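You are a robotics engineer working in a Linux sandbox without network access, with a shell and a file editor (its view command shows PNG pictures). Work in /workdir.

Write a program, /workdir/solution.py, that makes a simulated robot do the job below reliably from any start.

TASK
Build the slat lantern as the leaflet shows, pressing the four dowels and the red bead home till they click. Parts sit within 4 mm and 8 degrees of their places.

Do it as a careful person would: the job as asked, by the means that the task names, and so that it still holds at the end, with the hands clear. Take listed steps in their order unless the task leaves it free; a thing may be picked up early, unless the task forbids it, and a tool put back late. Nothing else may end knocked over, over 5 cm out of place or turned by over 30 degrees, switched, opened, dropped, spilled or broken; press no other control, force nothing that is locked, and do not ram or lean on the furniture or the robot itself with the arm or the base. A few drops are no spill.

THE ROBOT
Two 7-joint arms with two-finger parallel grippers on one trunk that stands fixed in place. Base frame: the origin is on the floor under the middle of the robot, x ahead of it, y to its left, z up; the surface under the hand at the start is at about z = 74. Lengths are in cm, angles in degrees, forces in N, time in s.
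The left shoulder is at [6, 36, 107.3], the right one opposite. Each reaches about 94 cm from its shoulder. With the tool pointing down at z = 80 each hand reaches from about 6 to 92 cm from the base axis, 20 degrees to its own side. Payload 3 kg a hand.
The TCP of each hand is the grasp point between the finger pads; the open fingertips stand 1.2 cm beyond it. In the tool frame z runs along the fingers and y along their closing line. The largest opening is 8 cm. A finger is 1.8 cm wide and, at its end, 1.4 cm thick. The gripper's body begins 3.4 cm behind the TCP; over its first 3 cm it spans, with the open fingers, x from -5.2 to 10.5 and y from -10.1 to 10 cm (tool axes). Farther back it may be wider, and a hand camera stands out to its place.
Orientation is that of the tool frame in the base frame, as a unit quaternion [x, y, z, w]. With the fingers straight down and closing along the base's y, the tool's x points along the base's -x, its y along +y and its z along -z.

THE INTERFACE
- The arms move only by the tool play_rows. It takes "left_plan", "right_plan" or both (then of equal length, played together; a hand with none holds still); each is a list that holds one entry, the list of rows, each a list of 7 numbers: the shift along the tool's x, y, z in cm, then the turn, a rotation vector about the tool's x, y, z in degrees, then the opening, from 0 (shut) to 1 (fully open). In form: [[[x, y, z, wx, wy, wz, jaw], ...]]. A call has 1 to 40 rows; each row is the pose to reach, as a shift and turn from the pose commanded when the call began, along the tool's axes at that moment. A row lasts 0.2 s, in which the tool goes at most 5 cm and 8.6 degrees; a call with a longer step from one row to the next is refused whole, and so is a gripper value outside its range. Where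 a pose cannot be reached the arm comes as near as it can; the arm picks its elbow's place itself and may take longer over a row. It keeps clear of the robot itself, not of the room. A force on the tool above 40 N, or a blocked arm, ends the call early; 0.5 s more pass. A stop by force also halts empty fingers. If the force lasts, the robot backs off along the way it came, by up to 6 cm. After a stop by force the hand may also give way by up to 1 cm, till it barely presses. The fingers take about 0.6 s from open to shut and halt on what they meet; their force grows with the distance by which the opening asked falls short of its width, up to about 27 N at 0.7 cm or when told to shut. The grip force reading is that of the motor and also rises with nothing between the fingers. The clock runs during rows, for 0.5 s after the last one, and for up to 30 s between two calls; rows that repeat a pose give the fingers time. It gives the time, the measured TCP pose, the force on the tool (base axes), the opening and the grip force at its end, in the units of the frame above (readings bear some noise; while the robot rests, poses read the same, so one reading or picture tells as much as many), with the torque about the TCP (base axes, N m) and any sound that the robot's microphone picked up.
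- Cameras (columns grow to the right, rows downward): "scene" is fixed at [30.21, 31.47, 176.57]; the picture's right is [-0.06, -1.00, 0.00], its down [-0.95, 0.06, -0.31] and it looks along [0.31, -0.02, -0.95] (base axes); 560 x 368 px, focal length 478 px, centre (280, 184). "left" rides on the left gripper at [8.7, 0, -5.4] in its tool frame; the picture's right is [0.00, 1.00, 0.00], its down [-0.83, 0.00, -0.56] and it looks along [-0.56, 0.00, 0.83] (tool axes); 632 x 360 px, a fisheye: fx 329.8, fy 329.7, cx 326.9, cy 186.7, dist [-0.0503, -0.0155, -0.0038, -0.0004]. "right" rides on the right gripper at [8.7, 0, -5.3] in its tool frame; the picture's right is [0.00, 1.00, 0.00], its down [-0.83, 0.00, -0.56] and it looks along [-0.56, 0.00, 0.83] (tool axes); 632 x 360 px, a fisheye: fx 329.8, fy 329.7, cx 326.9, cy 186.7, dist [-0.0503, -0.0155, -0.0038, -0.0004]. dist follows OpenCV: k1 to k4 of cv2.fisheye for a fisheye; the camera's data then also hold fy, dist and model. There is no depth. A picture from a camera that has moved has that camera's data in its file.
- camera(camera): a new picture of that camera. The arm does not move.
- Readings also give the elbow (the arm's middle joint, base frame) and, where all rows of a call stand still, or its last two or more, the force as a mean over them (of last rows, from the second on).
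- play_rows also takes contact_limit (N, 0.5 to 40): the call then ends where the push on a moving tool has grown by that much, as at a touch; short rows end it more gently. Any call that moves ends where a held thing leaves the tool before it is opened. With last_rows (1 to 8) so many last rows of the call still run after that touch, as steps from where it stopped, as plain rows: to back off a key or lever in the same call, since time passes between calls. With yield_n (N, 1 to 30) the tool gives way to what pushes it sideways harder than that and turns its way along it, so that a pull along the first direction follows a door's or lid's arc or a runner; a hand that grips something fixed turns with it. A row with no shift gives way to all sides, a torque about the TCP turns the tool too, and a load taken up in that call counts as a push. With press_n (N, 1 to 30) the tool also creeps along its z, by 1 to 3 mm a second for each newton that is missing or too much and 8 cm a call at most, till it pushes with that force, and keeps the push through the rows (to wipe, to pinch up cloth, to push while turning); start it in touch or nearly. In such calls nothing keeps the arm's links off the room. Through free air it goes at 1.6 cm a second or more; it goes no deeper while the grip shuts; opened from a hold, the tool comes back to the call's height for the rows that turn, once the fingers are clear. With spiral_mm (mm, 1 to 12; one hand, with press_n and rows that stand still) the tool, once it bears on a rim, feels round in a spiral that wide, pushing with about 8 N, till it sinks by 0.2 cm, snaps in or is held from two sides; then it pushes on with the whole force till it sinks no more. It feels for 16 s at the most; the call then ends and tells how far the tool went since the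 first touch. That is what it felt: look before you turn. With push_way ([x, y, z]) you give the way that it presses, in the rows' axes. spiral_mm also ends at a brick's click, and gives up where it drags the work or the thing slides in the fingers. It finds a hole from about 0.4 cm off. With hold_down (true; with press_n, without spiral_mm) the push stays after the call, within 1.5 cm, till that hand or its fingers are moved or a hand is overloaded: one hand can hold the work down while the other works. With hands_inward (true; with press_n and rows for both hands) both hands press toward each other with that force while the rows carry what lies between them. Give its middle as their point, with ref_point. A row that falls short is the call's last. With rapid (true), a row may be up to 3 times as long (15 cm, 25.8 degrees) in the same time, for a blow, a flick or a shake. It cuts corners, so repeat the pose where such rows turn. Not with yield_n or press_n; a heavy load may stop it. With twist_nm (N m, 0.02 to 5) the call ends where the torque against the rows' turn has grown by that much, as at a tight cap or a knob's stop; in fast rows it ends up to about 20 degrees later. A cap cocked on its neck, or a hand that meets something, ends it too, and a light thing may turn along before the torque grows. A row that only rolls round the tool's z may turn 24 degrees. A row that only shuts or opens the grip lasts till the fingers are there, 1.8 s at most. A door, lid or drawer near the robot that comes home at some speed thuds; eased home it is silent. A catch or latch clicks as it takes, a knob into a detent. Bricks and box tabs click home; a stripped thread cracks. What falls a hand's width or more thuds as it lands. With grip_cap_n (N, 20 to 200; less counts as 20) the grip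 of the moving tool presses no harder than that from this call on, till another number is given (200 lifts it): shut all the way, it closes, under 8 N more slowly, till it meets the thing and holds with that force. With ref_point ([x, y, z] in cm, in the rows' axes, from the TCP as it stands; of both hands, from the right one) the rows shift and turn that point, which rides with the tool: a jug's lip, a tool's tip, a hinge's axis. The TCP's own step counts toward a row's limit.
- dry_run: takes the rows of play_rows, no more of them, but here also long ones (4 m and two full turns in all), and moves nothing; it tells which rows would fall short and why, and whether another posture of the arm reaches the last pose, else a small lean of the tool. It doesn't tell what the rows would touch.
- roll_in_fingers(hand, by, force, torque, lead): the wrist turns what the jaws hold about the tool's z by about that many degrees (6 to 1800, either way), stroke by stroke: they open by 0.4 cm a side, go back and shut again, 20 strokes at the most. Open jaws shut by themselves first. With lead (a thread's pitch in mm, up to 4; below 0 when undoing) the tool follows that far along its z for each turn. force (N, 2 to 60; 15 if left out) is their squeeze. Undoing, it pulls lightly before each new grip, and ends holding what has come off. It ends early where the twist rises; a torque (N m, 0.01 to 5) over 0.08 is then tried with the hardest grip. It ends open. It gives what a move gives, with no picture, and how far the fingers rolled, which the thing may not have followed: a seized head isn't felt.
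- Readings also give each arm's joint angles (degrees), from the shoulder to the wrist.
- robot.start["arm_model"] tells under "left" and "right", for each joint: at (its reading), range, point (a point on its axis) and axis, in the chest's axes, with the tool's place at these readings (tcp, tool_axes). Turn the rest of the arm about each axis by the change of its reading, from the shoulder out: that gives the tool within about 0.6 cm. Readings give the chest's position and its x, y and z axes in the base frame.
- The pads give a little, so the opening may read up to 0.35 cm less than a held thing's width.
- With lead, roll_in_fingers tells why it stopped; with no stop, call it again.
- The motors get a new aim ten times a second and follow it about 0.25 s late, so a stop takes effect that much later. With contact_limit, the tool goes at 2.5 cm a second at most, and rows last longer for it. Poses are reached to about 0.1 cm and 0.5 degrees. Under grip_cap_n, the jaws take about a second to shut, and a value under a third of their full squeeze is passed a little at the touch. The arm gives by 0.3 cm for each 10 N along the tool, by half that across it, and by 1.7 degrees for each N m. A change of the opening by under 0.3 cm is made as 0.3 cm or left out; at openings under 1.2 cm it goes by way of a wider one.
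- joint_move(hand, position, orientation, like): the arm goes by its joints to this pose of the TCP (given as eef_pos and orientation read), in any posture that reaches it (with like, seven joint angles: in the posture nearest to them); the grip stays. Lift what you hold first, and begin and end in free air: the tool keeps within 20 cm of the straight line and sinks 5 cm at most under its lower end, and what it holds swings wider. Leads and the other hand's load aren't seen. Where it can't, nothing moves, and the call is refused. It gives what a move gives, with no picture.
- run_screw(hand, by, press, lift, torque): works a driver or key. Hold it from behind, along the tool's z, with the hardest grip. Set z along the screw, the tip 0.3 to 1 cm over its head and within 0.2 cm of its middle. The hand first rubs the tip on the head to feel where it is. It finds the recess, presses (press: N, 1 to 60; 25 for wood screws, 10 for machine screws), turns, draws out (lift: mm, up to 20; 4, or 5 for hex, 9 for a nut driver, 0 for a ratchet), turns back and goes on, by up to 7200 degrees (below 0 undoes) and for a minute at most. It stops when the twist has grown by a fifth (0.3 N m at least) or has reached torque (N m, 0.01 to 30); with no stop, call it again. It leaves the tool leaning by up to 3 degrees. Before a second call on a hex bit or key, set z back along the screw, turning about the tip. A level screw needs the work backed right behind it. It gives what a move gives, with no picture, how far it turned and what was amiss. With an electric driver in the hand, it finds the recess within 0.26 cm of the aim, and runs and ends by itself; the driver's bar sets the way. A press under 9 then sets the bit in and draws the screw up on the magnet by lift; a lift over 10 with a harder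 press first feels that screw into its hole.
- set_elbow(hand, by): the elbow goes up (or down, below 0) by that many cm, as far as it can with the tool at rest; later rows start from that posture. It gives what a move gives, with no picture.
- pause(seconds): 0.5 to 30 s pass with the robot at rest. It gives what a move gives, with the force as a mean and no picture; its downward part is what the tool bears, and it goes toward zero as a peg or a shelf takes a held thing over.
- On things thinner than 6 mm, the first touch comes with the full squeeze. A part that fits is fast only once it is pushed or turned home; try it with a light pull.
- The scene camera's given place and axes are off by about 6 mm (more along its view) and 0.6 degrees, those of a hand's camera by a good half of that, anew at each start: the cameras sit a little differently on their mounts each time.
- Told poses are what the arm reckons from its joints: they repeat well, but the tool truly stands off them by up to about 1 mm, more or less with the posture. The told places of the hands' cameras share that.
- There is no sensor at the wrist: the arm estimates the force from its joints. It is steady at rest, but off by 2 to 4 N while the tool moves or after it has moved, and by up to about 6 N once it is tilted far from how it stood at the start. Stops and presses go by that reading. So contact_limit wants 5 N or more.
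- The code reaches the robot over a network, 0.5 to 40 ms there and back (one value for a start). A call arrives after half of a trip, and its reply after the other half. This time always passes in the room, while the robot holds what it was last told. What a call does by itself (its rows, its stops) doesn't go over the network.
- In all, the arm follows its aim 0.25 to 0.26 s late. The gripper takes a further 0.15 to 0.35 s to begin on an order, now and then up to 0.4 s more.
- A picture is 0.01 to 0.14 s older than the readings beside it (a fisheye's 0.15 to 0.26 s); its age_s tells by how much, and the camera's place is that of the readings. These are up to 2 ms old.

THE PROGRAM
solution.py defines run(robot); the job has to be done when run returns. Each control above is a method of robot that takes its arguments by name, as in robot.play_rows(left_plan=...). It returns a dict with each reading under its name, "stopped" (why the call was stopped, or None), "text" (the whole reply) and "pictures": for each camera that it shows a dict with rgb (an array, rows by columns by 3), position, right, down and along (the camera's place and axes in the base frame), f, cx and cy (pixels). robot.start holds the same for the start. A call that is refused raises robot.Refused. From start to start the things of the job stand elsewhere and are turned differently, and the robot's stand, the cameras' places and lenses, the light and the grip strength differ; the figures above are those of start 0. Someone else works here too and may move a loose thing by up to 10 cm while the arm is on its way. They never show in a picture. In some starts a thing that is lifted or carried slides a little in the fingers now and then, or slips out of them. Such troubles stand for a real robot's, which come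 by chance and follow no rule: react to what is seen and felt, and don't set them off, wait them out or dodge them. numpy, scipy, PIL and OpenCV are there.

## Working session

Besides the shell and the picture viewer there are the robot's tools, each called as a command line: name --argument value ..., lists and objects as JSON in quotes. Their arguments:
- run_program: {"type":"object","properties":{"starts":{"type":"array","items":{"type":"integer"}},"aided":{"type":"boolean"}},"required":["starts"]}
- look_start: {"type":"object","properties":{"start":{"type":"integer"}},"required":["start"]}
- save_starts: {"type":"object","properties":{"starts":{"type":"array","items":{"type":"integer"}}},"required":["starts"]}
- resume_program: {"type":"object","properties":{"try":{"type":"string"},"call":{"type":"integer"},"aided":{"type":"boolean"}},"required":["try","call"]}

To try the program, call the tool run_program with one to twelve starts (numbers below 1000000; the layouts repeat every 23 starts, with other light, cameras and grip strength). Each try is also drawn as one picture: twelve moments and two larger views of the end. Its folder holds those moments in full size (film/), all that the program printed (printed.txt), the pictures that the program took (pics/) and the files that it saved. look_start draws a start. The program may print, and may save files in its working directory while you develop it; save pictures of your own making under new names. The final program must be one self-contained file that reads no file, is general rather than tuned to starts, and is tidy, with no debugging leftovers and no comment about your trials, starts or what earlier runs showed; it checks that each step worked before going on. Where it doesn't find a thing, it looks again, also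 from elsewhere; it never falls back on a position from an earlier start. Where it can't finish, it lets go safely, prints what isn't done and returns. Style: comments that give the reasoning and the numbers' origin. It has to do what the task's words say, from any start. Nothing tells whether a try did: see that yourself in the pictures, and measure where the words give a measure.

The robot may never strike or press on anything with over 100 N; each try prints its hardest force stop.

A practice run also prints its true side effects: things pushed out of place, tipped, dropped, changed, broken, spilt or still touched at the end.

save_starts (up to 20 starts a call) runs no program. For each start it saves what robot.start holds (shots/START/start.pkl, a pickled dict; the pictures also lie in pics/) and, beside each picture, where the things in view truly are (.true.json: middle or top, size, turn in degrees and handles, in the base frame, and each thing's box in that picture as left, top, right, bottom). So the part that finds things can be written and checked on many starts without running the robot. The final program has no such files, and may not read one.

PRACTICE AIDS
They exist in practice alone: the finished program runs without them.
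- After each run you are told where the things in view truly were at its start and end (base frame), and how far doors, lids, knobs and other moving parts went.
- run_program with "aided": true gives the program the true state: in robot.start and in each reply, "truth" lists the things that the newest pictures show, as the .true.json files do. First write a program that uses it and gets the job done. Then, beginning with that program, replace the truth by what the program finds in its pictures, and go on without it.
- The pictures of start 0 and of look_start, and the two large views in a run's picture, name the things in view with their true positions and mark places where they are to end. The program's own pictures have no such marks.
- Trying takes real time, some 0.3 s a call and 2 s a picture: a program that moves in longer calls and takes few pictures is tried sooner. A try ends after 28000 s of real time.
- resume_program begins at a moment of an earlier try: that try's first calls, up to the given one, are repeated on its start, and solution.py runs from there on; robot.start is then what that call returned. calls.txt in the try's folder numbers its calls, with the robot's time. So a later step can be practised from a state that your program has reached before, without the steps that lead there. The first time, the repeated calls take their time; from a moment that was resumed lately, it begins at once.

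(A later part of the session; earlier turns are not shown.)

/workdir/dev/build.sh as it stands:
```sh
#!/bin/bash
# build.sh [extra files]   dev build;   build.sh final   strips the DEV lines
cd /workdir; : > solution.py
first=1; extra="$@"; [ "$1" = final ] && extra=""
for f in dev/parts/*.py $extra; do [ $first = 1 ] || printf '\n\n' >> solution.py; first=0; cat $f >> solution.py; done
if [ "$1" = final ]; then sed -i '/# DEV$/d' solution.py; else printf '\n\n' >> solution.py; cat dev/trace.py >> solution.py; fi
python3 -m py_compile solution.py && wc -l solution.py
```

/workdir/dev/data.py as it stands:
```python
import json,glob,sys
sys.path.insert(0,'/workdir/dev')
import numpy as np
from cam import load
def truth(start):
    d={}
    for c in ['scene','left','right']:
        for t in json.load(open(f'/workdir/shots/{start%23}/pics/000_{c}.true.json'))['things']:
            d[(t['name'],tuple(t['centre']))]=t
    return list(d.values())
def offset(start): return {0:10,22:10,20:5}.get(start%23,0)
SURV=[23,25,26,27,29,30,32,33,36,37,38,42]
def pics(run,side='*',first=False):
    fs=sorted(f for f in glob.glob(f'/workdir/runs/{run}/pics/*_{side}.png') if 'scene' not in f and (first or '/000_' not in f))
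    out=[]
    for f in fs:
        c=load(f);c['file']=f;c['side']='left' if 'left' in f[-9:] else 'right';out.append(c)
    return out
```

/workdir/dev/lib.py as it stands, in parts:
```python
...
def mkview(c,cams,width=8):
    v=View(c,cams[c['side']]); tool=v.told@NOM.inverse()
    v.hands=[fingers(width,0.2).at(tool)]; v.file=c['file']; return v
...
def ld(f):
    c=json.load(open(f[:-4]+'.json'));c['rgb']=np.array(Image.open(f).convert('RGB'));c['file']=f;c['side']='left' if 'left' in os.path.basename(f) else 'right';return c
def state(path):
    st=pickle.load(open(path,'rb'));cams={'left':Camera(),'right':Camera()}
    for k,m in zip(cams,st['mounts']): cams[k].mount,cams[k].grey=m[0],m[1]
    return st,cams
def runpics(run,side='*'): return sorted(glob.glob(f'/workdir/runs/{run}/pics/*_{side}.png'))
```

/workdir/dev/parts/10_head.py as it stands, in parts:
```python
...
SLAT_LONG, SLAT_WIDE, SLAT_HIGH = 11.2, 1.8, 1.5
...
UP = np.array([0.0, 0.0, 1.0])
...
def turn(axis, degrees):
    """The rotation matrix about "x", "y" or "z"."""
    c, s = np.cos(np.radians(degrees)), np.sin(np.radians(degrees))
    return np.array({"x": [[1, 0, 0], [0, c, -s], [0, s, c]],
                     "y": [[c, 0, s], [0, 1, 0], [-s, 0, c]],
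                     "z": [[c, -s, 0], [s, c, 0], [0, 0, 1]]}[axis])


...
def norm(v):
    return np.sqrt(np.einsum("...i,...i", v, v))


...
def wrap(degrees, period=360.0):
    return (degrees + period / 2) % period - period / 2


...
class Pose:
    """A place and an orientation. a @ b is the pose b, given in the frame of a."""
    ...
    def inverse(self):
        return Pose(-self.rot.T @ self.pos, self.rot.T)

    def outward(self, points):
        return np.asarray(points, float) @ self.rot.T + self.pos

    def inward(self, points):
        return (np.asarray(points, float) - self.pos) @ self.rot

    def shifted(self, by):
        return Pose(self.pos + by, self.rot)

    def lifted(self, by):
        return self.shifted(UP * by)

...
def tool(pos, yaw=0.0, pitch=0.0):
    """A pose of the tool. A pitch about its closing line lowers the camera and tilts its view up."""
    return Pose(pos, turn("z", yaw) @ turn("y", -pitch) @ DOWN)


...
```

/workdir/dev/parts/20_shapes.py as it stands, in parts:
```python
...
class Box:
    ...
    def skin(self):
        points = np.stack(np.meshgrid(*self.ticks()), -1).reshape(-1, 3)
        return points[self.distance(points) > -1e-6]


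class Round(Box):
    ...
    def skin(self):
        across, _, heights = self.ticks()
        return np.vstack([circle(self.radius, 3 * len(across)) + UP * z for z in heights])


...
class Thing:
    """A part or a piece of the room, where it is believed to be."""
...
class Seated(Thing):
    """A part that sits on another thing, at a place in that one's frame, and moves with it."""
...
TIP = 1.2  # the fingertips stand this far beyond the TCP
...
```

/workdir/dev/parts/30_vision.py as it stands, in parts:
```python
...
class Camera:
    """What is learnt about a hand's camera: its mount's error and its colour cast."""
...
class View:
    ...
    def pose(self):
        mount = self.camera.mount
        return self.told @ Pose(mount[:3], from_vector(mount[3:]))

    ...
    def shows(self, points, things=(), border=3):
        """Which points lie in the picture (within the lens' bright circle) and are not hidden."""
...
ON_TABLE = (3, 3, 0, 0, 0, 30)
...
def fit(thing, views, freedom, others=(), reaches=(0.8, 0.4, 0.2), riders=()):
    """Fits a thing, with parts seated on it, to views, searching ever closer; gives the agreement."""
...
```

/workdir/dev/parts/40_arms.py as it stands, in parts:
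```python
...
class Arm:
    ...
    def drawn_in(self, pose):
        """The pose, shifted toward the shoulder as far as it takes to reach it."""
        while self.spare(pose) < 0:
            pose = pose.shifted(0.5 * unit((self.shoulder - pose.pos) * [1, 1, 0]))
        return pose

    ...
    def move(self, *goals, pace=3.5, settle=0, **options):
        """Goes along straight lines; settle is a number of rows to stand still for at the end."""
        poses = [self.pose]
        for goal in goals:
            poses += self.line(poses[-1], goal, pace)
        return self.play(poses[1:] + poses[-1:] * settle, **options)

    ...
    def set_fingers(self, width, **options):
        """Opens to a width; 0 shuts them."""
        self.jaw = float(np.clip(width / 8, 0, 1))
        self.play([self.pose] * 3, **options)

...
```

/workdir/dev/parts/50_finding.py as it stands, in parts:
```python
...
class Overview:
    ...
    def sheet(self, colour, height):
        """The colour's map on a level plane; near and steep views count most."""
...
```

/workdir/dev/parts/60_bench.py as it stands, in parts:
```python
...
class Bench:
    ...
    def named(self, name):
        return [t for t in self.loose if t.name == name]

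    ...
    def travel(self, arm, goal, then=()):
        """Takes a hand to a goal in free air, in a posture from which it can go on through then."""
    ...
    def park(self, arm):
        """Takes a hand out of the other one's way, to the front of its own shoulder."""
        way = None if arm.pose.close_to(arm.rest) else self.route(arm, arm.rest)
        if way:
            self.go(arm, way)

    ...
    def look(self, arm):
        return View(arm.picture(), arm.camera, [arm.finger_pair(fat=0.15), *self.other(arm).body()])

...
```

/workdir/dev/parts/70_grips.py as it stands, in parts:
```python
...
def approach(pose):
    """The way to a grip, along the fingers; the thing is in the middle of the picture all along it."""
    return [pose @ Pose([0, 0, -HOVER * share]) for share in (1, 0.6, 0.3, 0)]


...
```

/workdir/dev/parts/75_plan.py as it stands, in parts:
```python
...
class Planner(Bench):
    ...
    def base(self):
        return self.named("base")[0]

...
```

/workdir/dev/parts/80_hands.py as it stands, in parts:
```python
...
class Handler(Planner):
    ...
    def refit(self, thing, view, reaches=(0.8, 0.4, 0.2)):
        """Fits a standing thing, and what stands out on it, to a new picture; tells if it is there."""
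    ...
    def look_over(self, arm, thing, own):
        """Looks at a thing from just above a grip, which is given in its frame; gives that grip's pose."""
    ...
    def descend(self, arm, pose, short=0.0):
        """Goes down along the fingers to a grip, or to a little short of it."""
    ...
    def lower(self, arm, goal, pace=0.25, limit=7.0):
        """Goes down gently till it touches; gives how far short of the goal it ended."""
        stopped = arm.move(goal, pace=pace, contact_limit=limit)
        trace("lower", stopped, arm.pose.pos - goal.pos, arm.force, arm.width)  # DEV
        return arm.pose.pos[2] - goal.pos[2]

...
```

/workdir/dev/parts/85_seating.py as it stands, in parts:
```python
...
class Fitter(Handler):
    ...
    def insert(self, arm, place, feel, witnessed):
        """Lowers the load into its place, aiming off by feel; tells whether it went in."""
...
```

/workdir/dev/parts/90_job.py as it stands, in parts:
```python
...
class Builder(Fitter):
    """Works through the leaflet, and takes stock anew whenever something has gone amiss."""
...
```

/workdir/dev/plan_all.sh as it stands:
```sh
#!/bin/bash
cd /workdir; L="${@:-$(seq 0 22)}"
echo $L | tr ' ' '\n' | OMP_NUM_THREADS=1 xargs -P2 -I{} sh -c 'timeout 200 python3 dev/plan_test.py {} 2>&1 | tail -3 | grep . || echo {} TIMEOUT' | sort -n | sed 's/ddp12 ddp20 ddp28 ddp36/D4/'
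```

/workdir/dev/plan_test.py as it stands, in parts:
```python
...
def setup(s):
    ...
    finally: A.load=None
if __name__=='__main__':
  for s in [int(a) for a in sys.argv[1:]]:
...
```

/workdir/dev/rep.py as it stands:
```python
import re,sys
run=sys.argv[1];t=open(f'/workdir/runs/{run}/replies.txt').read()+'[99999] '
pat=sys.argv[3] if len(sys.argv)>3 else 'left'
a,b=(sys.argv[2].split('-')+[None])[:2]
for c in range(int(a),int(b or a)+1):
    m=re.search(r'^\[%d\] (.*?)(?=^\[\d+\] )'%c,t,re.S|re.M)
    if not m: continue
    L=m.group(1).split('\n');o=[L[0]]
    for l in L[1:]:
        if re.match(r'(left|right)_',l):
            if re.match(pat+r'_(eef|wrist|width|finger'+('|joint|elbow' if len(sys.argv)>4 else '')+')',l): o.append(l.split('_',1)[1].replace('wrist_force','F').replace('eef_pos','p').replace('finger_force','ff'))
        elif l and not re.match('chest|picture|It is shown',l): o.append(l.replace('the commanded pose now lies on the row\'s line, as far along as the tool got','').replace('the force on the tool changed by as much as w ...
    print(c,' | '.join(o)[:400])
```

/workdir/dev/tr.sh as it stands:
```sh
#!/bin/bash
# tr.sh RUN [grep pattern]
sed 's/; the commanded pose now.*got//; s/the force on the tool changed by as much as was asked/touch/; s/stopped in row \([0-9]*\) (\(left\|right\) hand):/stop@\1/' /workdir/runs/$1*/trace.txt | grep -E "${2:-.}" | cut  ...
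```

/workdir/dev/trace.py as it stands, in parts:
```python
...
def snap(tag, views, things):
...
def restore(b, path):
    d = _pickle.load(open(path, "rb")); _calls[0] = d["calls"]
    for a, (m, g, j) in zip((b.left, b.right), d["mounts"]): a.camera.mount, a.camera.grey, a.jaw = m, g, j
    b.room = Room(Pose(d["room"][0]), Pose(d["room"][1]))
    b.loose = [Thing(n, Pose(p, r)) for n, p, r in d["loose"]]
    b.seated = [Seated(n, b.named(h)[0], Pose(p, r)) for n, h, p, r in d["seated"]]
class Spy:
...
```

```bash
cd /workdir; for s in 018_start14 018_start10 018_start5 017_start9; do echo $s; dev/tr.sh $s 'press|push|sits dowel|lower' 400 | sed 's/it sank and bears again.*one /SANK /' | awk -F'[][]' '$2<175' | grep -vE 'lower None' | cut -c1-150; done | head -90
```

```text
018_start14
[40] lower stop@7 touch [-0.   -0.02  0.13] [ 0.7 -0.6  2. ] 3.43
[55] lower stop@15 touch [-0.03 -0.02  0.37] [-0.6 -0.4  1.1] 1.72
[68] lower stop@19 touch [0.03 0.03 0.38] [-0.3 -1.   1.1] 5.82
[85] lower stop@9 touch [ 0.04 -0.05  1.07] [-0.4 -0.1 -0.4] 0.78
[86] press 30 {'spiral_mm': 3} None False [77.03 10.36 84.18] [-0.4 -4.   7.8] (-4.20,-4.26,1.23 r[  -0.7    0.1 -105.4])
[95] lower stop@11 touch [ 0.08 -0.04  0.67] [ 0.6 -0.5  0.4] 0.00
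[96] press 30 {} None True [77.83 10.02 86.29] [-0.6  0.5 30.2] None
[98] sits dowel 0.71 (-0.12,0.06,0.00 r[0. 0. 0.])
[113] lower stop@10 touch [0.08 0.01 0.85] [-0.8  1.9  1. ] 0.78
[114] press 30 {'spiral_mm': 3} None False [76.87 19.02 84.18] [-1.9 -2.6  9. ] (4.46,-4.30,1.10 r[  -0.5    0.1 -106. ])
[123] lower stop@11 touch [ 0.01 -0.02  0.6 ] [ 0.4 -0.5  1.6] 0.00
[124] press 30 {} None True [77.62 18.71 86.27] [-0.3 -1.  30. ] None
[126] sits dowel 0.83 (-0.24,0.12,0.00 r[0. 0. 0.])
[141] lower stop@10 touch [-0.03  0.01  0.87] [-0.8  0.9  2. ] 0.78
[142] press 30 {'spiral_mm': 3} None False [68.81 10.12 84.13] [-3.9  0.5  8.6] (-4.28,4.09,1.06 r[   0.     0.2 -120.7])
[151] lower stop@11 touch [ 0.08 -0.09  0.54] [-0.2 -0.8  0.6] 0.00
[152] press 30 {} None True [69.16  9.86 86.33] [-2.1  0.  29.4] None
[154] sits dowel 0.73 (0.11,0.02,0.00 r[0. 0. 0.])
[170] lower stop@9 touch [-0.05 -0.06  1.  ] [-0.1  1.1  0.6] 0.73
[171] press 30 {'spiral_mm': 3} stop@8 SANK True [68.47 18.37 84.09] [-1.5  1.9  1.2] (4.16,4.24,0.80 r[   0.6   -1.3 -105. ])
[174] sits dowel 0.48 (-0.09,-0.04,0.00 r[0. 0. 0.])
018_start10
[40] lower stop@7 touch [ 0.05 -0.05  0.35] [ 0.4 -0.7  0.1] 3.49
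[53] lower stop@19 touch [0.02 0.   0.35] [-0.3 -0.4 -0.2] 5.90
[70] lower stop@10 touch [0.07 0.03 0.9 ] [ 0.1 -0.6 -1.1] 0.79
[71] press 30 {'spiral_mm': 3} None False [78.18 10.25 84.14] [ 0.6 -2.4  8.4] (-4.33,-4.23,1.12 r[  -0.9   -0.4 -120.8])
[80] lower stop@11 touch [ 0.12 -0.    0.71] [ 1.7 -1.1 -0.5] 0.00
[81] press 30 {} None True [78.9  10.   86.32] [ 0.2  0.7 29.3] None
[83] sits dowel 0.92 (-0.41,-0.03,0.00 r[0. 0. 0.])
[98] lower stop@9 touch [0.08 0.03 1.17] [ 1.1 -0.3 -0.2] 0.79
[99] press 30 {'spiral_mm': 3} stop@8 SANK True [77.16 18.63 83.97] [0.3 0.4 2.1] (4.26,-4.42,0.93 r[   0.5   -0.2 -105. ])
[102] sits dowel 0.87 (0.17,-0.01,0.00 r[0. 0. 0.])
[117] lower stop@10 touch [ 0.04 -0.05  0.86] [-0.4  0.4 -1.1] 0.79
[118] press 30 {'spiral_mm': 3} None False [69.53  9.19 83.98] [ 1.7 -1.8  6.7] (-4.27,4.47,1.04 r[  -0.5   -0.1 -120.8])
[127] lower stop@11 touch [ 0.1  -0.07  0.62] [-0.2 -0.7 -2.3] 0.00
[128] press 30 {} None True [70.41  8.58 86.33] [-0.5 -0.7 30.5] None
[130] sits dowel 0.92 (-0.42,0.06,0.00 r[0. 0. 0.])
[146] lower stop@7 touch [-0.02 -0.04  1.48] [-0.1 -1.1 -0.5] 0.76
[147] press 30 {'spiral_mm': 3} stop@8 SANK True [68.51 17.49 84.09] [-0.8 -0.3  0.3] (4.36,4.22,0.95 r[   0.9   -0.8 -120.2])
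[150] sits dowel 0.64 (-0.27,-0.01,0.00 r[0. 0. 0.])
018_start5
[53] lower stop@19 touch [ 0.1  -0.08  0.35] [ 1.4  0.1 -1. ] 5.89
[70] lower stop@10 touch [ 0.08 -0.02  0.91] [ 1.8 -0.2 -0.8] 0.80
[71] press 30 {'spiral_mm': 3} None False [75.5  11.12 84.02] [-1.  -0.7  6.6] (-4.19,-4.32,1.01 r[  -0.5    0.2 -105.6])
[81] press 30 {} None True [76.19 10.69 86.21] [ 0.8  1.4 30.1] None
[83] sits dowel 0.81 (-0.23,0.09,0.00 r[0. 0. 0.])
[98] lower stop@10 touch [ 0.05 -0.01  0.84] [ 0.4  0.7 -1. ] 0.80
[99] press 30 {'spiral_mm': 3} None False [76.3  19.62 84.09] [-1.5  1.6  6.4] (4.38,-4.62,1.00 r[  -0.     0.4 -105.6])
[108] lower stop@11 touch [ 0.11 -0.04  0.48] [1.7 1.3 0.6] 0.00
[109] press 30 {} None True [76.64 19.36 86.29] [-1.3  1.8 29.2] None
[111] sits dowel 1.00 (0.06,0.05,0.00 r[0. 0. 0.])
[126] lower stop@10 touch [0.01 0.01 0.8 ] [ 1.1  0.5 -1.8] 0.77
[127] press 30 {'spiral_mm': 3} None False [67.2  11.54 84.3 ] [-2.5 -0.3  5.3] (-4.17,4.22,1.02 r[  -0.1    0.4 -105.9])
[136] lower stop@11 touch [ 0.14 -0.01  0.51] [-0.1  1.  -1.1] 0.00
[137] press 30 {} stop@5 the force on the tool passed its limit at 40 N (the readings are from after the stop); the commanded pose is now the measured
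[139] sits dowel 0.69 (0.26,0.04,0.00 r[0. 0. 0.])
[155] lower stop@10 touch [-0.01 -0.08  0.78] [ 2.1 -0.4 -1.7] 0.70
[156] press 30 {'spiral_mm': 3} None False [67.24 20.04 84.25] [3.1 1.2 5.7] (4.13,4.44,0.95 r[  -0.2   -0.4 -104.9])
[167] lower stop@11 touch [0.09 0.04 0.56] [ 0.5  1.5 -0.3] 0.00
[168] press 30 {} None True [68.21 19.88 86.23] [ 0.7  1.  29.9] None
[170] sits dowel 0.69 (-0.11,-0.02,0.00 r[0. 0. 0.])
017_start9
[55] lower stop@15 touch [ 0.07 -0.01  0.37] [ 3.1 -1.2  1.8] 1.78
[68] lower stop@19 touch [ 0.05 -0.03  0.34] [ 3.7 -0.1  1.5] 5.89
[85] lower stop@10 touch [-0.07 -0.05  0.89] [ 3.1 -1.5 -2.3] 0.79
[86] press 30 {'spiral_mm': 3} None False [79.3  10.52 84.12] [-3.8 -1.8  7.6] (-4.22,-4.57,0.98 r[   0.3    0.2 -104.9])
[96] press 30 {} None True [79.49 10.09 86.34] [-1.1 -1.  29.5] None
[98] sits dowel 0.66 (0.02,0.10,0.00 r[0. 0. 0.])
[113] lower stop@9 touch [ 0.08 -0.01  1.13] [ 2.4 -0.1 -2.4] 0.79
[114] press 30 {'spiral_mm': 3} stop@8 SANK True [78.89 19.01 84.02] [ 2.9 -1.3  2.9] (4.31,-4.38,0.96 r[   0.3    0.4 -105. ])
[117] sits dowel 0.87 (0.04,-0.01,0.00 r[0. 0. 0.])
[132] lower stop@6 touch [0.01 0.01 1.32] [ 0.9 -1.6 -2.1] 0.79
[133] press 30 {'spiral_mm': 3} stop@8 SANK True [70.48 10.23 84.06] [1.7 0.1 0.3] (-4.31,4.30,0.93 r[   0.2    0.1 -105.1])
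[136] sits dowel 0.65 (-0.01,-0.02,0.00 r[0. 0. 0.])
[151] lower stop@6 touch [ 0.01 -0.    1.54] [ 2.1 -1.9 -0.7] 0.74
[152] press 30 {'spiral_mm': 3} stop@8 SANK True [70.13 18.72 84.09] [ 2.  -1.7  0.2] (4.31,4.39,0.92 r[   0.6   -0.7 -105. ])
[155] sits dowel 0.79 (-0.15,-0.02,0.00 r[0. 0. 0.])
```

```bash
cd /workdir; cat dev/mont.py | head -20; python3 -c "
import cv2,numpy as np
a=[cv2.imread('runs/018_start14/'+f) for f in ('s0192_sits_red_slat.jpg','s0207_aim_red_slat.jpg','s0174_sits_dowel.jpg','s0154_sits_dowel.jpg')]
cv2.imwrite('v/a.png',np.vstack([np.hstack(a[:2]),np.hstack(a[2:])]))"; dev/tr.sh 018_start14 . 140 | awk -F'[][]' '$2>=80 && $2<=210' | grep -E 'refit base'
```

```text
import sys
from PIL import Image
# usage: mont.py out cols scale rot files...
out,cols,sc,rot=sys.argv[1],int(sys.argv[2]),float(sys.argv[3]),int(sys.argv[4])
ims=[Image.open(f).convert('RGB') for f in sys.argv[5:]]
ims=[i.rotate(rot,expand=True) if rot else i for i in ims]
ims=[i.resize((int(i.width*sc),int(i.height*sc)),Image.LANCZOS) for i in ims]
w=max(i.width for i in ims);h=max(i.height for i in ims)
W=Image.new('RGB',(w*cols,h*((len(ims)+cols-1)//cols)))
for k,i in enumerate(ims): W.paste(i,((k%cols)*w,(k//cols)*h))
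W.save(out)
[82] refit base 0.96 [-0.08  0.04  0.  ] 0.05
[87] refit base 1.00 [-0.02  0.04  0.  ] -0.10
[93] refit base 0.84 [ 0.07 -0.07  0.  ] 0.32
[98] refit base 0.77 [ 0.03 -0.01  0.  ] 0.04
[110] refit base 0.68 [-0.12  0.05  0.  ] -0.44
[115] refit base 0.59 [-0.04  0.09  0.  ] -0.01
[121] refit base 0.75 [ 0.11 -0.14  0.  ] 0.10
[126] refit base 0.68 [0.01 0.03 0.  ] 0.04
[138] refit base 0.68 [0.06 0.05 0.  ] 0.48
[143] refit base 0.78 [ 0.06 -0.03  0.  ] -0.15
[149] refit base 0.85 [-0.07 -0.    0.  ] -0.23
[154] refit base 0.88 [ 0.   -0.02  0.  ] 0.08
[167] refit base 0.75 [0.01 0.03 0.  ] -0.50
[174] refit base 0.64 [ 0.   -0.09  0.  ] 1.08
[186] refit base 0.48 [ 0.06 -0.25  0.  ] -1.26
[189] refit base 0.51 [0.01 0.09 0.  ] 0.28
[192] refit base 0.64 [-0.02  0.01  0.  ] 0.04
[201] refit base 0.67 [0.01 0.12 0.  ] -0.12
[205] refit base 0.66 [ 0.   -0.02  0.  ] -0.00
[207] refit base 0.66 [-0.03  0.03  0.  ] -0.08
```

View /workdir/v/a.png

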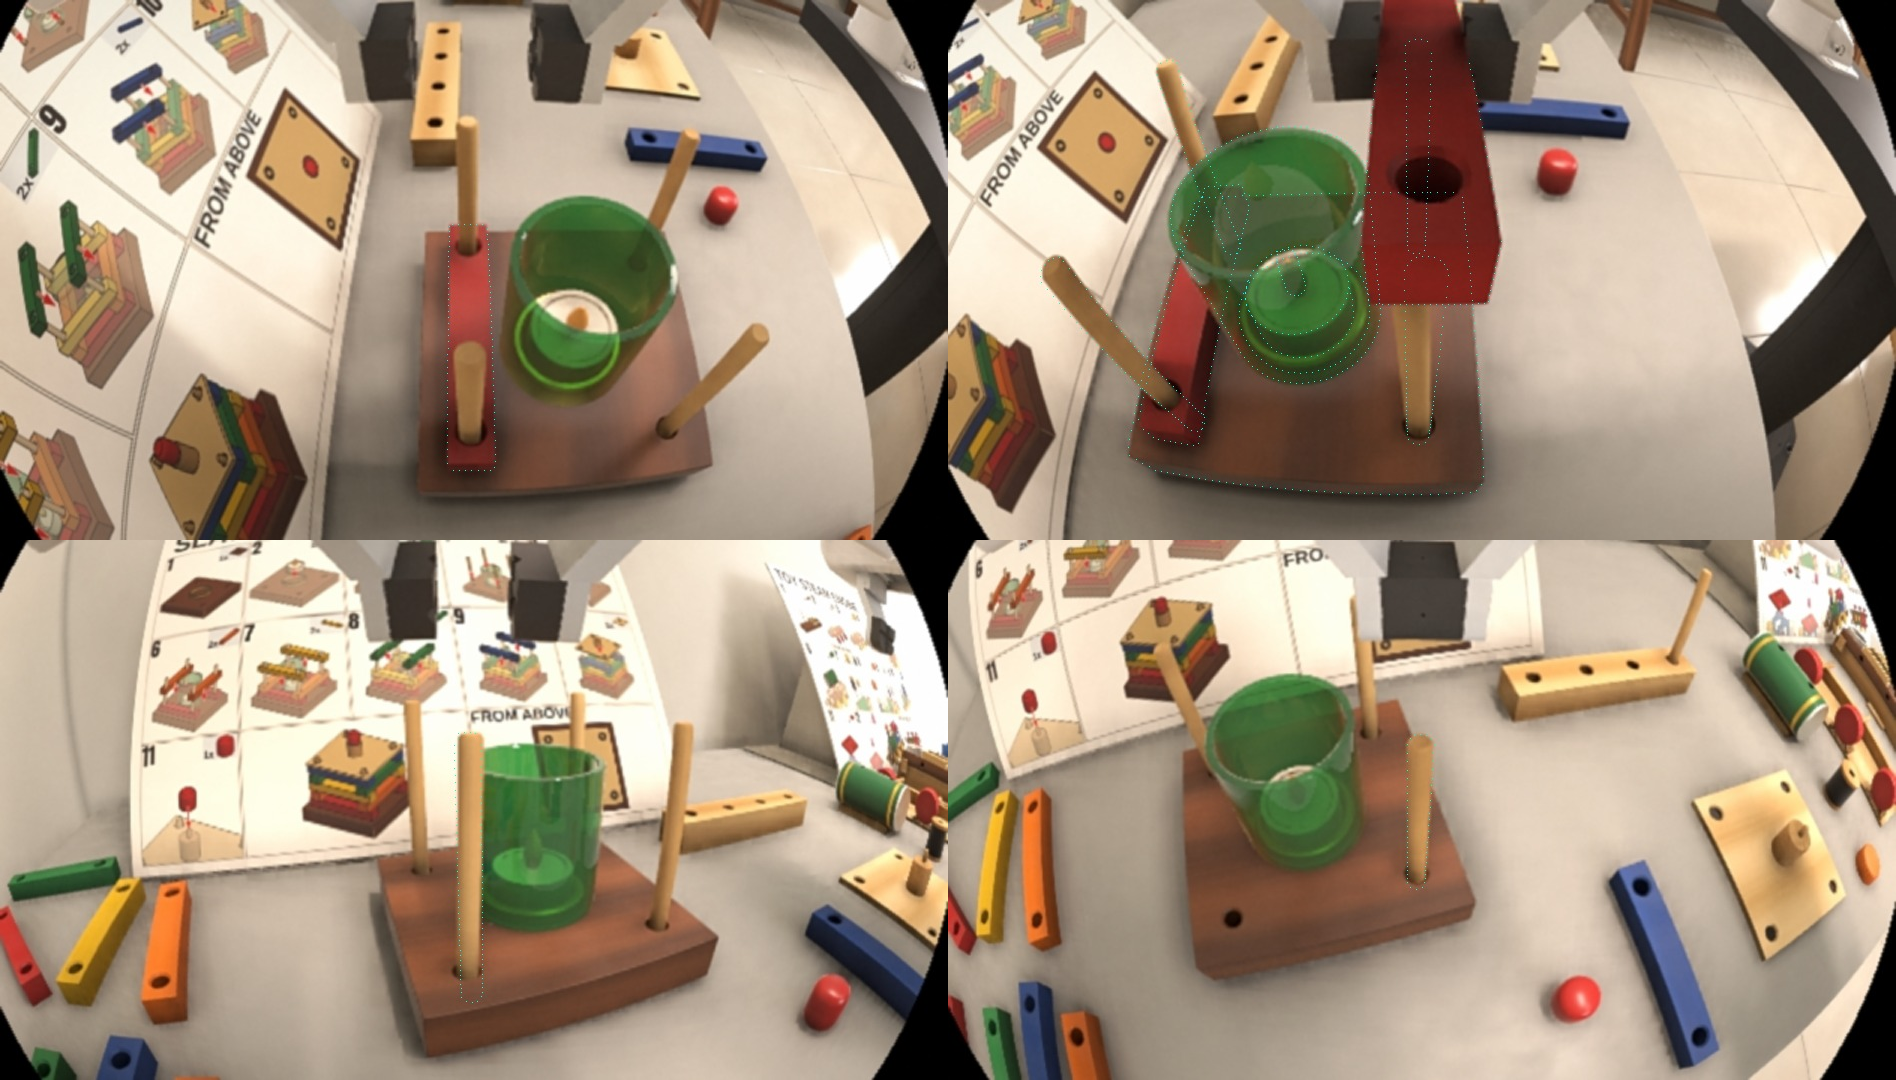

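```bash
cd /workdir; cat > /tmp/t2.py <<'E'
import sys; sys.path.insert(0,'/workdir/dev')
from lib import *
import re
run,stf,c0,c1=sys.argv[1],sys.argv[2],int(sys.argv[3]),int(sys.argv[4])
st,cams=state(f'runs/{run}/{stf}')
L=[Thing(n,Pose(p,r)) for n,p,r in st['loose']];base=[t for t in L if t.name=='base'][0]
S=[Seated(n,base,Pose(p,r)) for n,h,p,r in st['seated'] if h=='base']
calls=[int(m.group(1)) for m in re.finditer(r'^\[(\d+)\] camera',open(f'runs/{run}/replies.txt').read(),re.M)]
F=[f for f in runpics(run) if not os.path.basename(f).startswith('000')];assert len(F)==len(calls),(len(F),len(calls))
V=[mkview(ld(f),cams,2) for f,c in zip(F,calls) if c0<=c<=c1]
V=[v for v in V if norm(v.pose.pos-base.middle)<35 and v.shows(base.skin()).mean()>.5];print(len(V))
for v in V:
    v.told=v.pose;g=v.camera.grey;v.camera=Camera();v.camera.grey=g
print(fit(base,V,ON_TABLE,S),base.pose.pos,base.pose.yaw)
for d in S:
    if d.name!='dowel': continue
    t=Thing('dowel',base.pose@Pose(d.place.pos));sc=fit(t,V,(.3,.3,.3,4,4,0),[x for x in S if x is not d and x.kind!='slat']+[base],(.8,.5,.3,.2))
    top=base.pose.inward(t.pose.outward([0,0,10.2]));at=base.pose.inward(t.pose.outward([0,0,1.45]))
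    print(d.place.pos[:2],round(sc,2),'hole off',(at-d.place.pos)[:2].round(2),'top off',(top-d.place.pos)[:2].round(2),'top z',top[2].round(2))
E
ls runs/018_start14/state* runs/018_start10/state* runs/017_start9/state* runs/018_start5/state* runs/018_start12/state*| tr '\n' ' ' | sed 's/runs.01._start//g; s/.pkl//g; s/state0//g'; python3 /tmp/t2.py 018_start14 state0174.pkl 174 260;  python3 /tmp/t2.py 018_start10 state0150.pkl 150 230; python3 /tmp/t2.py 018_start5 state0170.pkl 170 300; python3 /tmp/t2.py 018_start12 state0163.pkl 163 270
```

```text
9/025 9/041 9/058 9/071 9/098 9/117 9/136 9/155 9/172 9/189 9/204 9/220 9/235 9/250 9/261 9/289 9/305 9/320 9/330 9/345 9/359 9/375 9/390 9/420 9/451 10/025 10/043 10/056 10/083 10/102 10/130 10/150 10/170 10/187 10/217 10/235 10/327 12/025 12/043 12/059 12/074 12/092 12/111 12/143 12/163 12/183 12/198 12/233 12/252 12/269 12/285 12/300 12/315 12/350 12/385 14/025 14/043 14/058 14/071 14/098 14/126 14/154 14/174 14/192 14/259 14/320 14/345 5/025 5/041 5/056 5/083 5/111 5/139 5/170 5/186 5/201 5/235 5/273 5/306 17
0.5736040609137056 [73.079 14.344 74.   ] 91.13621392554397
[-4.3 -4.3] 0.66 hole off [0.   0.01] top off [-0.13 -0.01] top z 11.15
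[ 4.3 -4.3] 0.78 hole off [ 0.04 -0.01] top off [-0.16 -0.05] top z 11.13
[-4.3  4.3] 0.24 hole off [ 0.1  -0.01] top off [ 0.   -0.15] top z 11.17
[4.3 4.3] 0.63 hole off [ 0.02 -0.04] top off [-0.29 -0.37] top z 11.22
15
0.5493421052631579 [73.632 13.748 74.   ] 98.19104948947763
[-4.3 -4.3] 0.22 hole off [-0.05 -0.01] top off [0.04 0.  ] top z 11.01
[ 4.3 -4.3] 0.75 hole off [0.04 0.02] top off [0.05 0.  ] top z 11.12
[-4.3  4.3] 0.52 hole off [-0.01 -0.02] top off [0.12 0.17] top z 11.12
[4.3 4.3] 0.79 hole off [0.04 0.01] top off [-0.06  0.05] top z 11.1
17
0.6417489421720733 [71.733 15.543 74.   ] 87.0255360121735
[-4.3 -4.3] 0.53 hole off [-0.02  0.02] top off [-0.01 -0.11] top z 11.01
[ 4.3 -4.3] 0.77 hole off [ 0.   -0.01] top off [ 0.01 -0.04] top z 11.13
[-4.3  4.3] 0.79 hole off [0.02 0.02] top off [-0.07 -0.17] top z 10.99
[4.3 4.3] 0.84 hole off [-0.05  0.03] top off [-0.09  0.01] top z 11.02
12
0.49874686716791977 [74.023 16.854 74.   ] 93.72212321031874
[-4.3 -4.3] 0.32 hole off [-0.12  0.02] top off [-0.16 -0.12] top z 11.12
[ 4.3 -4.3] 0.67 hole off [ 0.04 -0.01] top off [-0.09 -0.09] top z 11.15
[-4.3  4.3] 0.65 hole off [-0.04  0.02] top off [-0.09 -0.15] top z 11.27
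[4.3 4.3] 0.73 hole off [0. 0.] top off [-0.23 -0.22] top z 10.98
```

```bash
cd /workdir
cat > dev/top.py <<'E'
import sys; sys.path.insert(0,'/workdir/dev')
from plan_test import *
COL=dict(red=(220,40,40),orange=(255,140,0),yellow=(230,210,0),green=(0,160,60),blue=(40,80,220))
def top(P,k=7,extra=()):
    c=P.room.corner.pos;im=np.full((56*k,84*k,3),235,np.uint8)
    def px(p): return np.stack([(c[1]+5-p[:,1])*k,(c[0]+52-p[:,0])*k],1).round().astype(np.int32)
    for t in P.room.furniture[1:]+P.things+list(extra):
        for s in t.solids:
            cv2.polylines(im,[cv2.convexHull(px(t.pose.outward(s.corners)))],True,COL.get(t.name.split()[0],(60,60,60)),2 if t in P.things else 1)
    cv2.polylines(im,[px(c+np.array([[50,0,0],[0,0,0],[0,-90,0]]))],False,(150,150,150),1)
    return im
if __name__=='__main__':
    ims=[]
    for s in map(int,sys.argv[1:]):
        im=top(setup(s));cv2.putText(im,str(s),(45,30),0,1,(0,0,0),2);ims.append(im)
    sheet(ims,3,rot=False)
E
python3 dev/top.py 0 13 6 16 10 18 22 9 19
```

```text
(no output)
```

View /workdir/v/a.png

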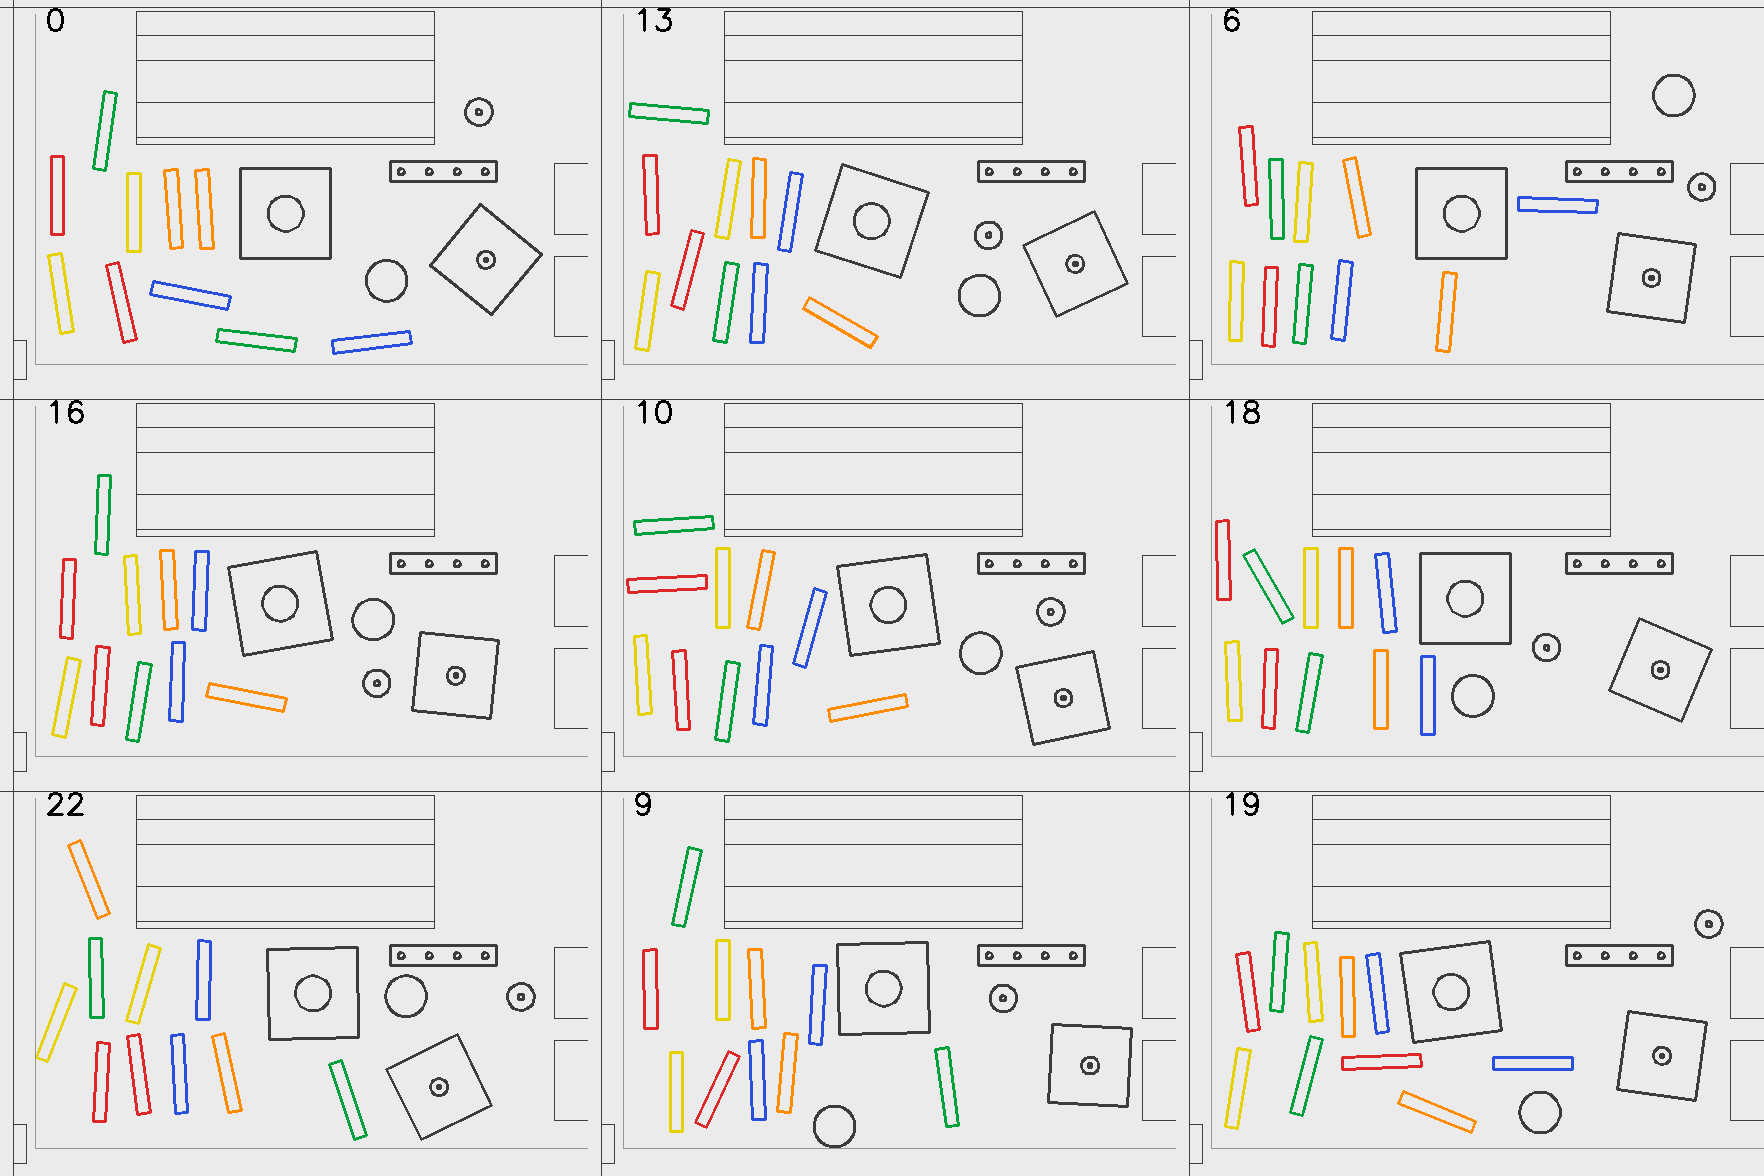

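```bash
cd /workdir; cat > dev/exp/e5.py <<'E'
def run(robot):
    robot = Spy(robot)
    b = Builder(robot)
    restore(b, "/workdir/runs/018_start5/state0201.pkl")
    arm = b.left
    slat = b.named("red slat")[0]
    arm.set_fingers(0)
    def drag(pitch, depth, back, bite, hook=False):
        yaw = slat.pose.yaw + (90 if abs(wrap(slat.pose.yaw)) < 90 else -90)
        way = -turn("z", yaw)[:, 0]
        tips = tool(slat.pose.pos + UP * SLAT_HIGH - way * back, yaw, pitch)
        pose = tips @ Pose([-0.9 * np.sign(pitch), 0, -TIP])
        if hook: pose = pose.lifted(-0.6)
        pose = b.look_over(arm, slat, slat.pose.inverse() @ pose)
        p0 = slat.pose
        if hook:
            b.descend(arm, pose); pressed = arm.pose
        else:
            b.descend(arm, pose, short=0.6)
            b.lower(arm, pose.lifted(-0.5), pace=0.1, limit=5.0)
            pressed = arm.pose.lifted(-depth)
        f0 = arm.force
        stopped = arm.move(pressed, pressed.shifted(way * bite), pace=0.4)
        went = arm.pose.pos - pressed.pos
        f1 = arm.force
        arm.move(arm.pose.lifted(1.2), arm.drawn_in(approach(arm.pose)[0]), pace=2, settle=2)
        slat.pose = p0.shifted(way * bite * 0.5)
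        v = b.look(arm)
        b.refit(slat, v, (1.6, 0.8, 0.4, 0.2))
        snap("drag", [v], [slat])
        print(f"pitch {pitch} depth {depth} back {back} hook {hook} bite {bite}", stopped, "hand", went, "slat", slat.pose.pos - p0.pos, round(wrap(slat.pose.yaw - p0.yaw), 1), f0, f1)
    for a in [(0, 0.3, 0, 2), (0, 0.45, 0, 2), (8, 0.3, 0.6, 2), (16, 0.3, 0.5, 2), (16, 0.3, 1.4, 2, True)]:
        try: drag(*a)
        except Trouble as t: print(a, t)
    b.park(arm)
    arm = b.right
    rack = b.named("rack")[0]
    arm.set_fingers(0)
    pose = tool(rack.pose.pos + [-2.9, -3, 2.4], 0, 8)
    b.travel(arm, pose.lifted(4)); arm.move(pose, pace=0.5, contact_limit=8)
    b.refit(rack, b.look(arm)); print("rack", rack.pose.pos)
    print(arm.move(pose.shifted([1.5, 0, 0]), pace=0.15, contact_limit=8), arm.pose.pos - pose.pos, arm.force)
    arm.move(pose, pose.lifted(5), settle=2)
    b.refit(rack, b.look(arm), (1.5, .8, .4, .2)); print("rack", rack.pose.pos, rack.pose.yaw)
E
dev/build.sh dev/exp/e5.py; ls runs/018_start5 | grep -v -E 'jpg|pkl'; sed -n 199,203p runs/018_start5/calls.txt | cut -c1-100
```

```text
2035 solution.py
calls.txt
film
film.png
pics
printed.txt
replies.txt
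solution.py
trace.txt
199 486.9 s play_rows
200 488.9 s play_rows
201 488.9 s camera
202 492.8 s play_rows
203 500.8 s play_rows
```

resume_program --try "018_start5" --call 201

```text
start 5: the program ran to its end; ended at 592 s after 48 calls; force stops 1, the hardest at 40 N; side effects: none; picture: runs/019_start5/film.png
truly, at the start (base frame, cm): lantern base middle [71.9, 15.3, 75.5], turned -93.0 degrees; battery tea light middle [72.5, -8.5, 75.7], turned 139.0 degrees; cut bottle shade middle [70.9, 0.8, 77.3], turned -78.0 degrees; red slat middle [61.5, 42.5, 74.7], turned 0.0 degrees; red slat middle [78.9, 48.3, 74.7], turned 0.0 degrees; orange slat middle [60.2, 5.1, 74.7], turned 84.0 degrees; orange slat middle [75.4, 34.0, 74.7], turned 1.0 degrees; yellow slat middle [61.7, 46.4, 74.7], turned 178.0 degrees; yellow slat middle [76.0, 37.5, 74.7], turned 0.0 degrees; green slat middle [61.2, 36.8, 74.7], turned 0.0 degrees; green slat middle [74.8, 42.7, 74.7], turned -1.0 degrees; blue slat middle [60.9, 32.6, 74.7], turned 1.0 degrees; blue slat middle [66.7, 27.3, 74.7], turned 9.0 degrees; lantern roof middle [60.8, -14.2, 75.8], turned -163.0 degrees; dowel middle [79.5, -0.5, 79.5], turned -180.0 degrees; dowel middle [79.5, -4.5, 79.5], turned -180.0 degrees
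truly, at the end (base frame, cm): lantern base middle [71.8, 15.3, 75.5], turned -93.0 degrees; cut bottle shade middle [71.9, 15.4, 79.7], turned -67.0 degrees; red slat middle [76.2, 15.2, 77.2], turned -92.0 degrees; red slat middle [78.8, 43.7, 74.7], turned -1.0 degrees; orange slat middle [60.2, 5.1, 74.7], turned 84.0 degrees; orange slat middle [75.4, 34.0, 74.7], turned 1.0 degrees; yellow slat middle [61.7, 46.4, 74.7], turned 178.0 degrees; yellow slat middle [76.0, 37.5, 74.7], turned 0.0 degrees; green slat middle [61.2, 36.8, 74.7], turned 0.0 degrees; green slat middle [67.0, -3.9, 74.7], turned 0.0 degrees; blue slat middle [60.9, 32.6, 74.7], turned 1.0 degrees; blue slat middle [66.7, 27.3, 74.7], turned 9.0 degrees; lantern roof middle [60.8, -14.2, 75.8], turned -163.0 degrees; dowel middle [75.9, 10.8, 80.1], turned 177.0 degrees; dowel middle [76.4, 19.4, 80.1], turned -174.0 degrees; dowel middle [67.4, 11.3, 80.1], turned -161.0 degrees
pitch 0 depth 0.3 back 0 hook False bite 2 None hand [ 0.01 -1.88  0.29] slat [-0.02 -1.1   0.  ] -0.1 [ 0.9  1.4 -1.5] [1.3 3.9 5.6]
pitch 0 depth 0.45 back 0 hook False bite 2 None hand [ 0.04 -1.73  0.42] slat [-0.04 -1.03  0.  ] 0.0 [0.3 0.5 0.6] [0.2 4.4 8.6]
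pitch 8 depth 0.3 back 0.6 hook False bite 2 None hand [-0.07 -1.95  0.27] slat [-0.01 -0.27  0.  ] 0.0 [-0.2  1.8  0.7] [1.8 2.9 6.6]
pitch 16 depth 0.3 back 0.5 hook False bite 2 None hand [-0.01 -2.1   0.22] slat [-0.04 -0.43  0.  ] -0.7 [-0.1  0.6  1. ] [0.2 0.4 6.2]
pitch 16 depth 0.3 back 1.4 hook True bite 2 None hand [-0.01 -2.03 -0.01] slat [-0.03 -1.75  0.  ] -0.3 [1.6 1.  0.4] [0.3 1.4 1.3]
rack [79.14 -6.28 74.  ]
stopped in row 9 (right hand): the force on the tool changed by as much as was asked; the commanded pose now lies on the row's line, as far along as the tool got [ 0.67 -0.03  0.02] [-2.3 -1.7 -3.9]
rack [79.23 -6.3  74.  ] 89.8238783325259
```

```bash
cd /workdir; dev/plan_all.sh | sed 's/ \.//g; s/dd[p0-9~]* //g' ; python3 dev/top.py 4 21 1 3 7 11 15 17 20
```

```text
0 12s NONE(tea light@[(88.0, -1.6)]) hem SHIFT:os hem SHIFT:os SLIDE[-5 -5]:rs SLIDE[ 0 -5]:ys gsp20~
1 22s hem SHIFT:os hem SHIFT:bso-3 D4 SLIDE[ 0 -2]:gs SHIFT:gs SLIDE[ 0 -6]:rs SLIDE[ 0 -4]:ys
2 14s tlp4 hem SHIFT:oso1 hem SHIFT:bso2 D4 rs~ oso-1 SLIDE[ 0 -5]:ys gsp4 gsp-20o-1
3 12s hem SHIFT:bso-3 D4 rs~ SLIDE[ 0 -5]:ys SLIDE[-4 -4]:ys yso-1
4 15s tlp-4 hem SHIFT:os hem SHIFT:bso1 D4 rs~ SHIFT:gso-3 SLIDE[ 0 -4]:rs SLIDE[ 0 -5]:ys SHIFT:rrRp-44~
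5 16s tlp20 rs~ SHIFT:gs SLIDE[ 0 -5]:rs SLIDE[ 0 -1]:os SLIDE[ 0 -3]:ys bsp-44o-1
6 13s SHIFT:tlRp4 hem SHIFT:bso1 SHIFT:ssRp36 ss!park D4 rs~ SHIFT:gs SLIDE[ 0 -3]:rs osp12o-2 SLIDE[ 0 -5]:ys
7 15s hem SHIFT:rs hem SHIFT:bsp-4o-2 D4 SHIFT:gs~ SLIDE[ 0 -4]:rs osp-4
8 13s hem SHIFT:bs D4 rs~ SHIFT:gs SLIDE[ 0 -4]:rs SLIDE[ 0 -5]:ys
9 11s hem SLIDE[-9  0]:bs D4 rs~ SLIDE[ 0 -5]:rs SLIDE[-1 -1]:gso4.7 SHIFT:gsp4o4
10 8s tlp12 D4 rs~ oso2 SLIDE[ 0 -6]:yso-2~ SLIDE[-1  0]:gsp8 gsp-4 bsp28o-2~
11 20s hem SHIFT:os hem SHIFT:bso-2 D4 rs~ SHIFT:gs SLIDE[ 0 -3]:rs SLIDE[ 0 -6]:ys~
12 13s hem SHIFT:bsp4o-2 D4 rs~ SHIFT:gs~ SLIDE[ 0 -5]:rs rs~ SLIDE[ 0 -4]:ys rrp4
13 15s hem SHIFT:bs hem SHIFT:os D4 rs~ SLIDE[ 0 -5]:rs SLIDE[ 0 -5]:yso2 NONE(green slat@[(87.8, 45.2)])
14 8s hem SHIFT:bsp-4 D4 rs~ SLIDE[ 0 -4]:ys SLIDE[-1  0]:gs
15 10s D4 rs~ SHIFT:gs SLIDE[ 0 -5]:rs SLIDE[ 0 -5]:ys
16 20s hem SHIFT:bs hem SHIFT:os hem SHIFT:os D4 rs~!carry SLIDE[ 0 -4]:rs!route rs!route!carry os!route!carry os!route!carry ys!route!carry SLIDE[ 0 -4]:ys!route ys!route!carry gs!route!carry gsp28o1!route!carry bs!route!carry bs!route!carry rr!route!carry
17 9s D4 rs~ SHIFT:gs SLIDE[ 0 -4]:rs rs~ oso1 SLIDE[ 0 -5]:ys ys~ bso2 rrp4
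18 16s hem SHIFT:bs D4 rs~ SHIFT:gs SLIDE[-6 -6]:rsp24 rs~ SLIDE[ 0 -5]:ys
19 18s SHIFT:tlRp4 hem SHIFT:os hem SHIFT:bso2 D4 rs~ SHIFT:gs~ SLIDE[ 0 -3]:rs SLIDE[ 0 -5]:ys~ bsp-12
20 18s hem SHIFT:bs hem SHIFT:osp-4 SHIFT:gs SLIDE[ 0 -3]:rs rs~ SLIDE[ 0 -5]:ys ys~
21 14s hem SHIFT:bs D4 rs~ SHIFT:gsp12o-3 SLIDE[ 0 -6]:rs~ rsp4 SLIDE[ 0 -4]:ys SHIFT:rrRp-36
22 11s tlp12 hem SHIFT:bs SHIFT:gs SLIDE[-9  0]:osp16o4.7 osp12o1 SLIDE[ 0 -5]:ys
```

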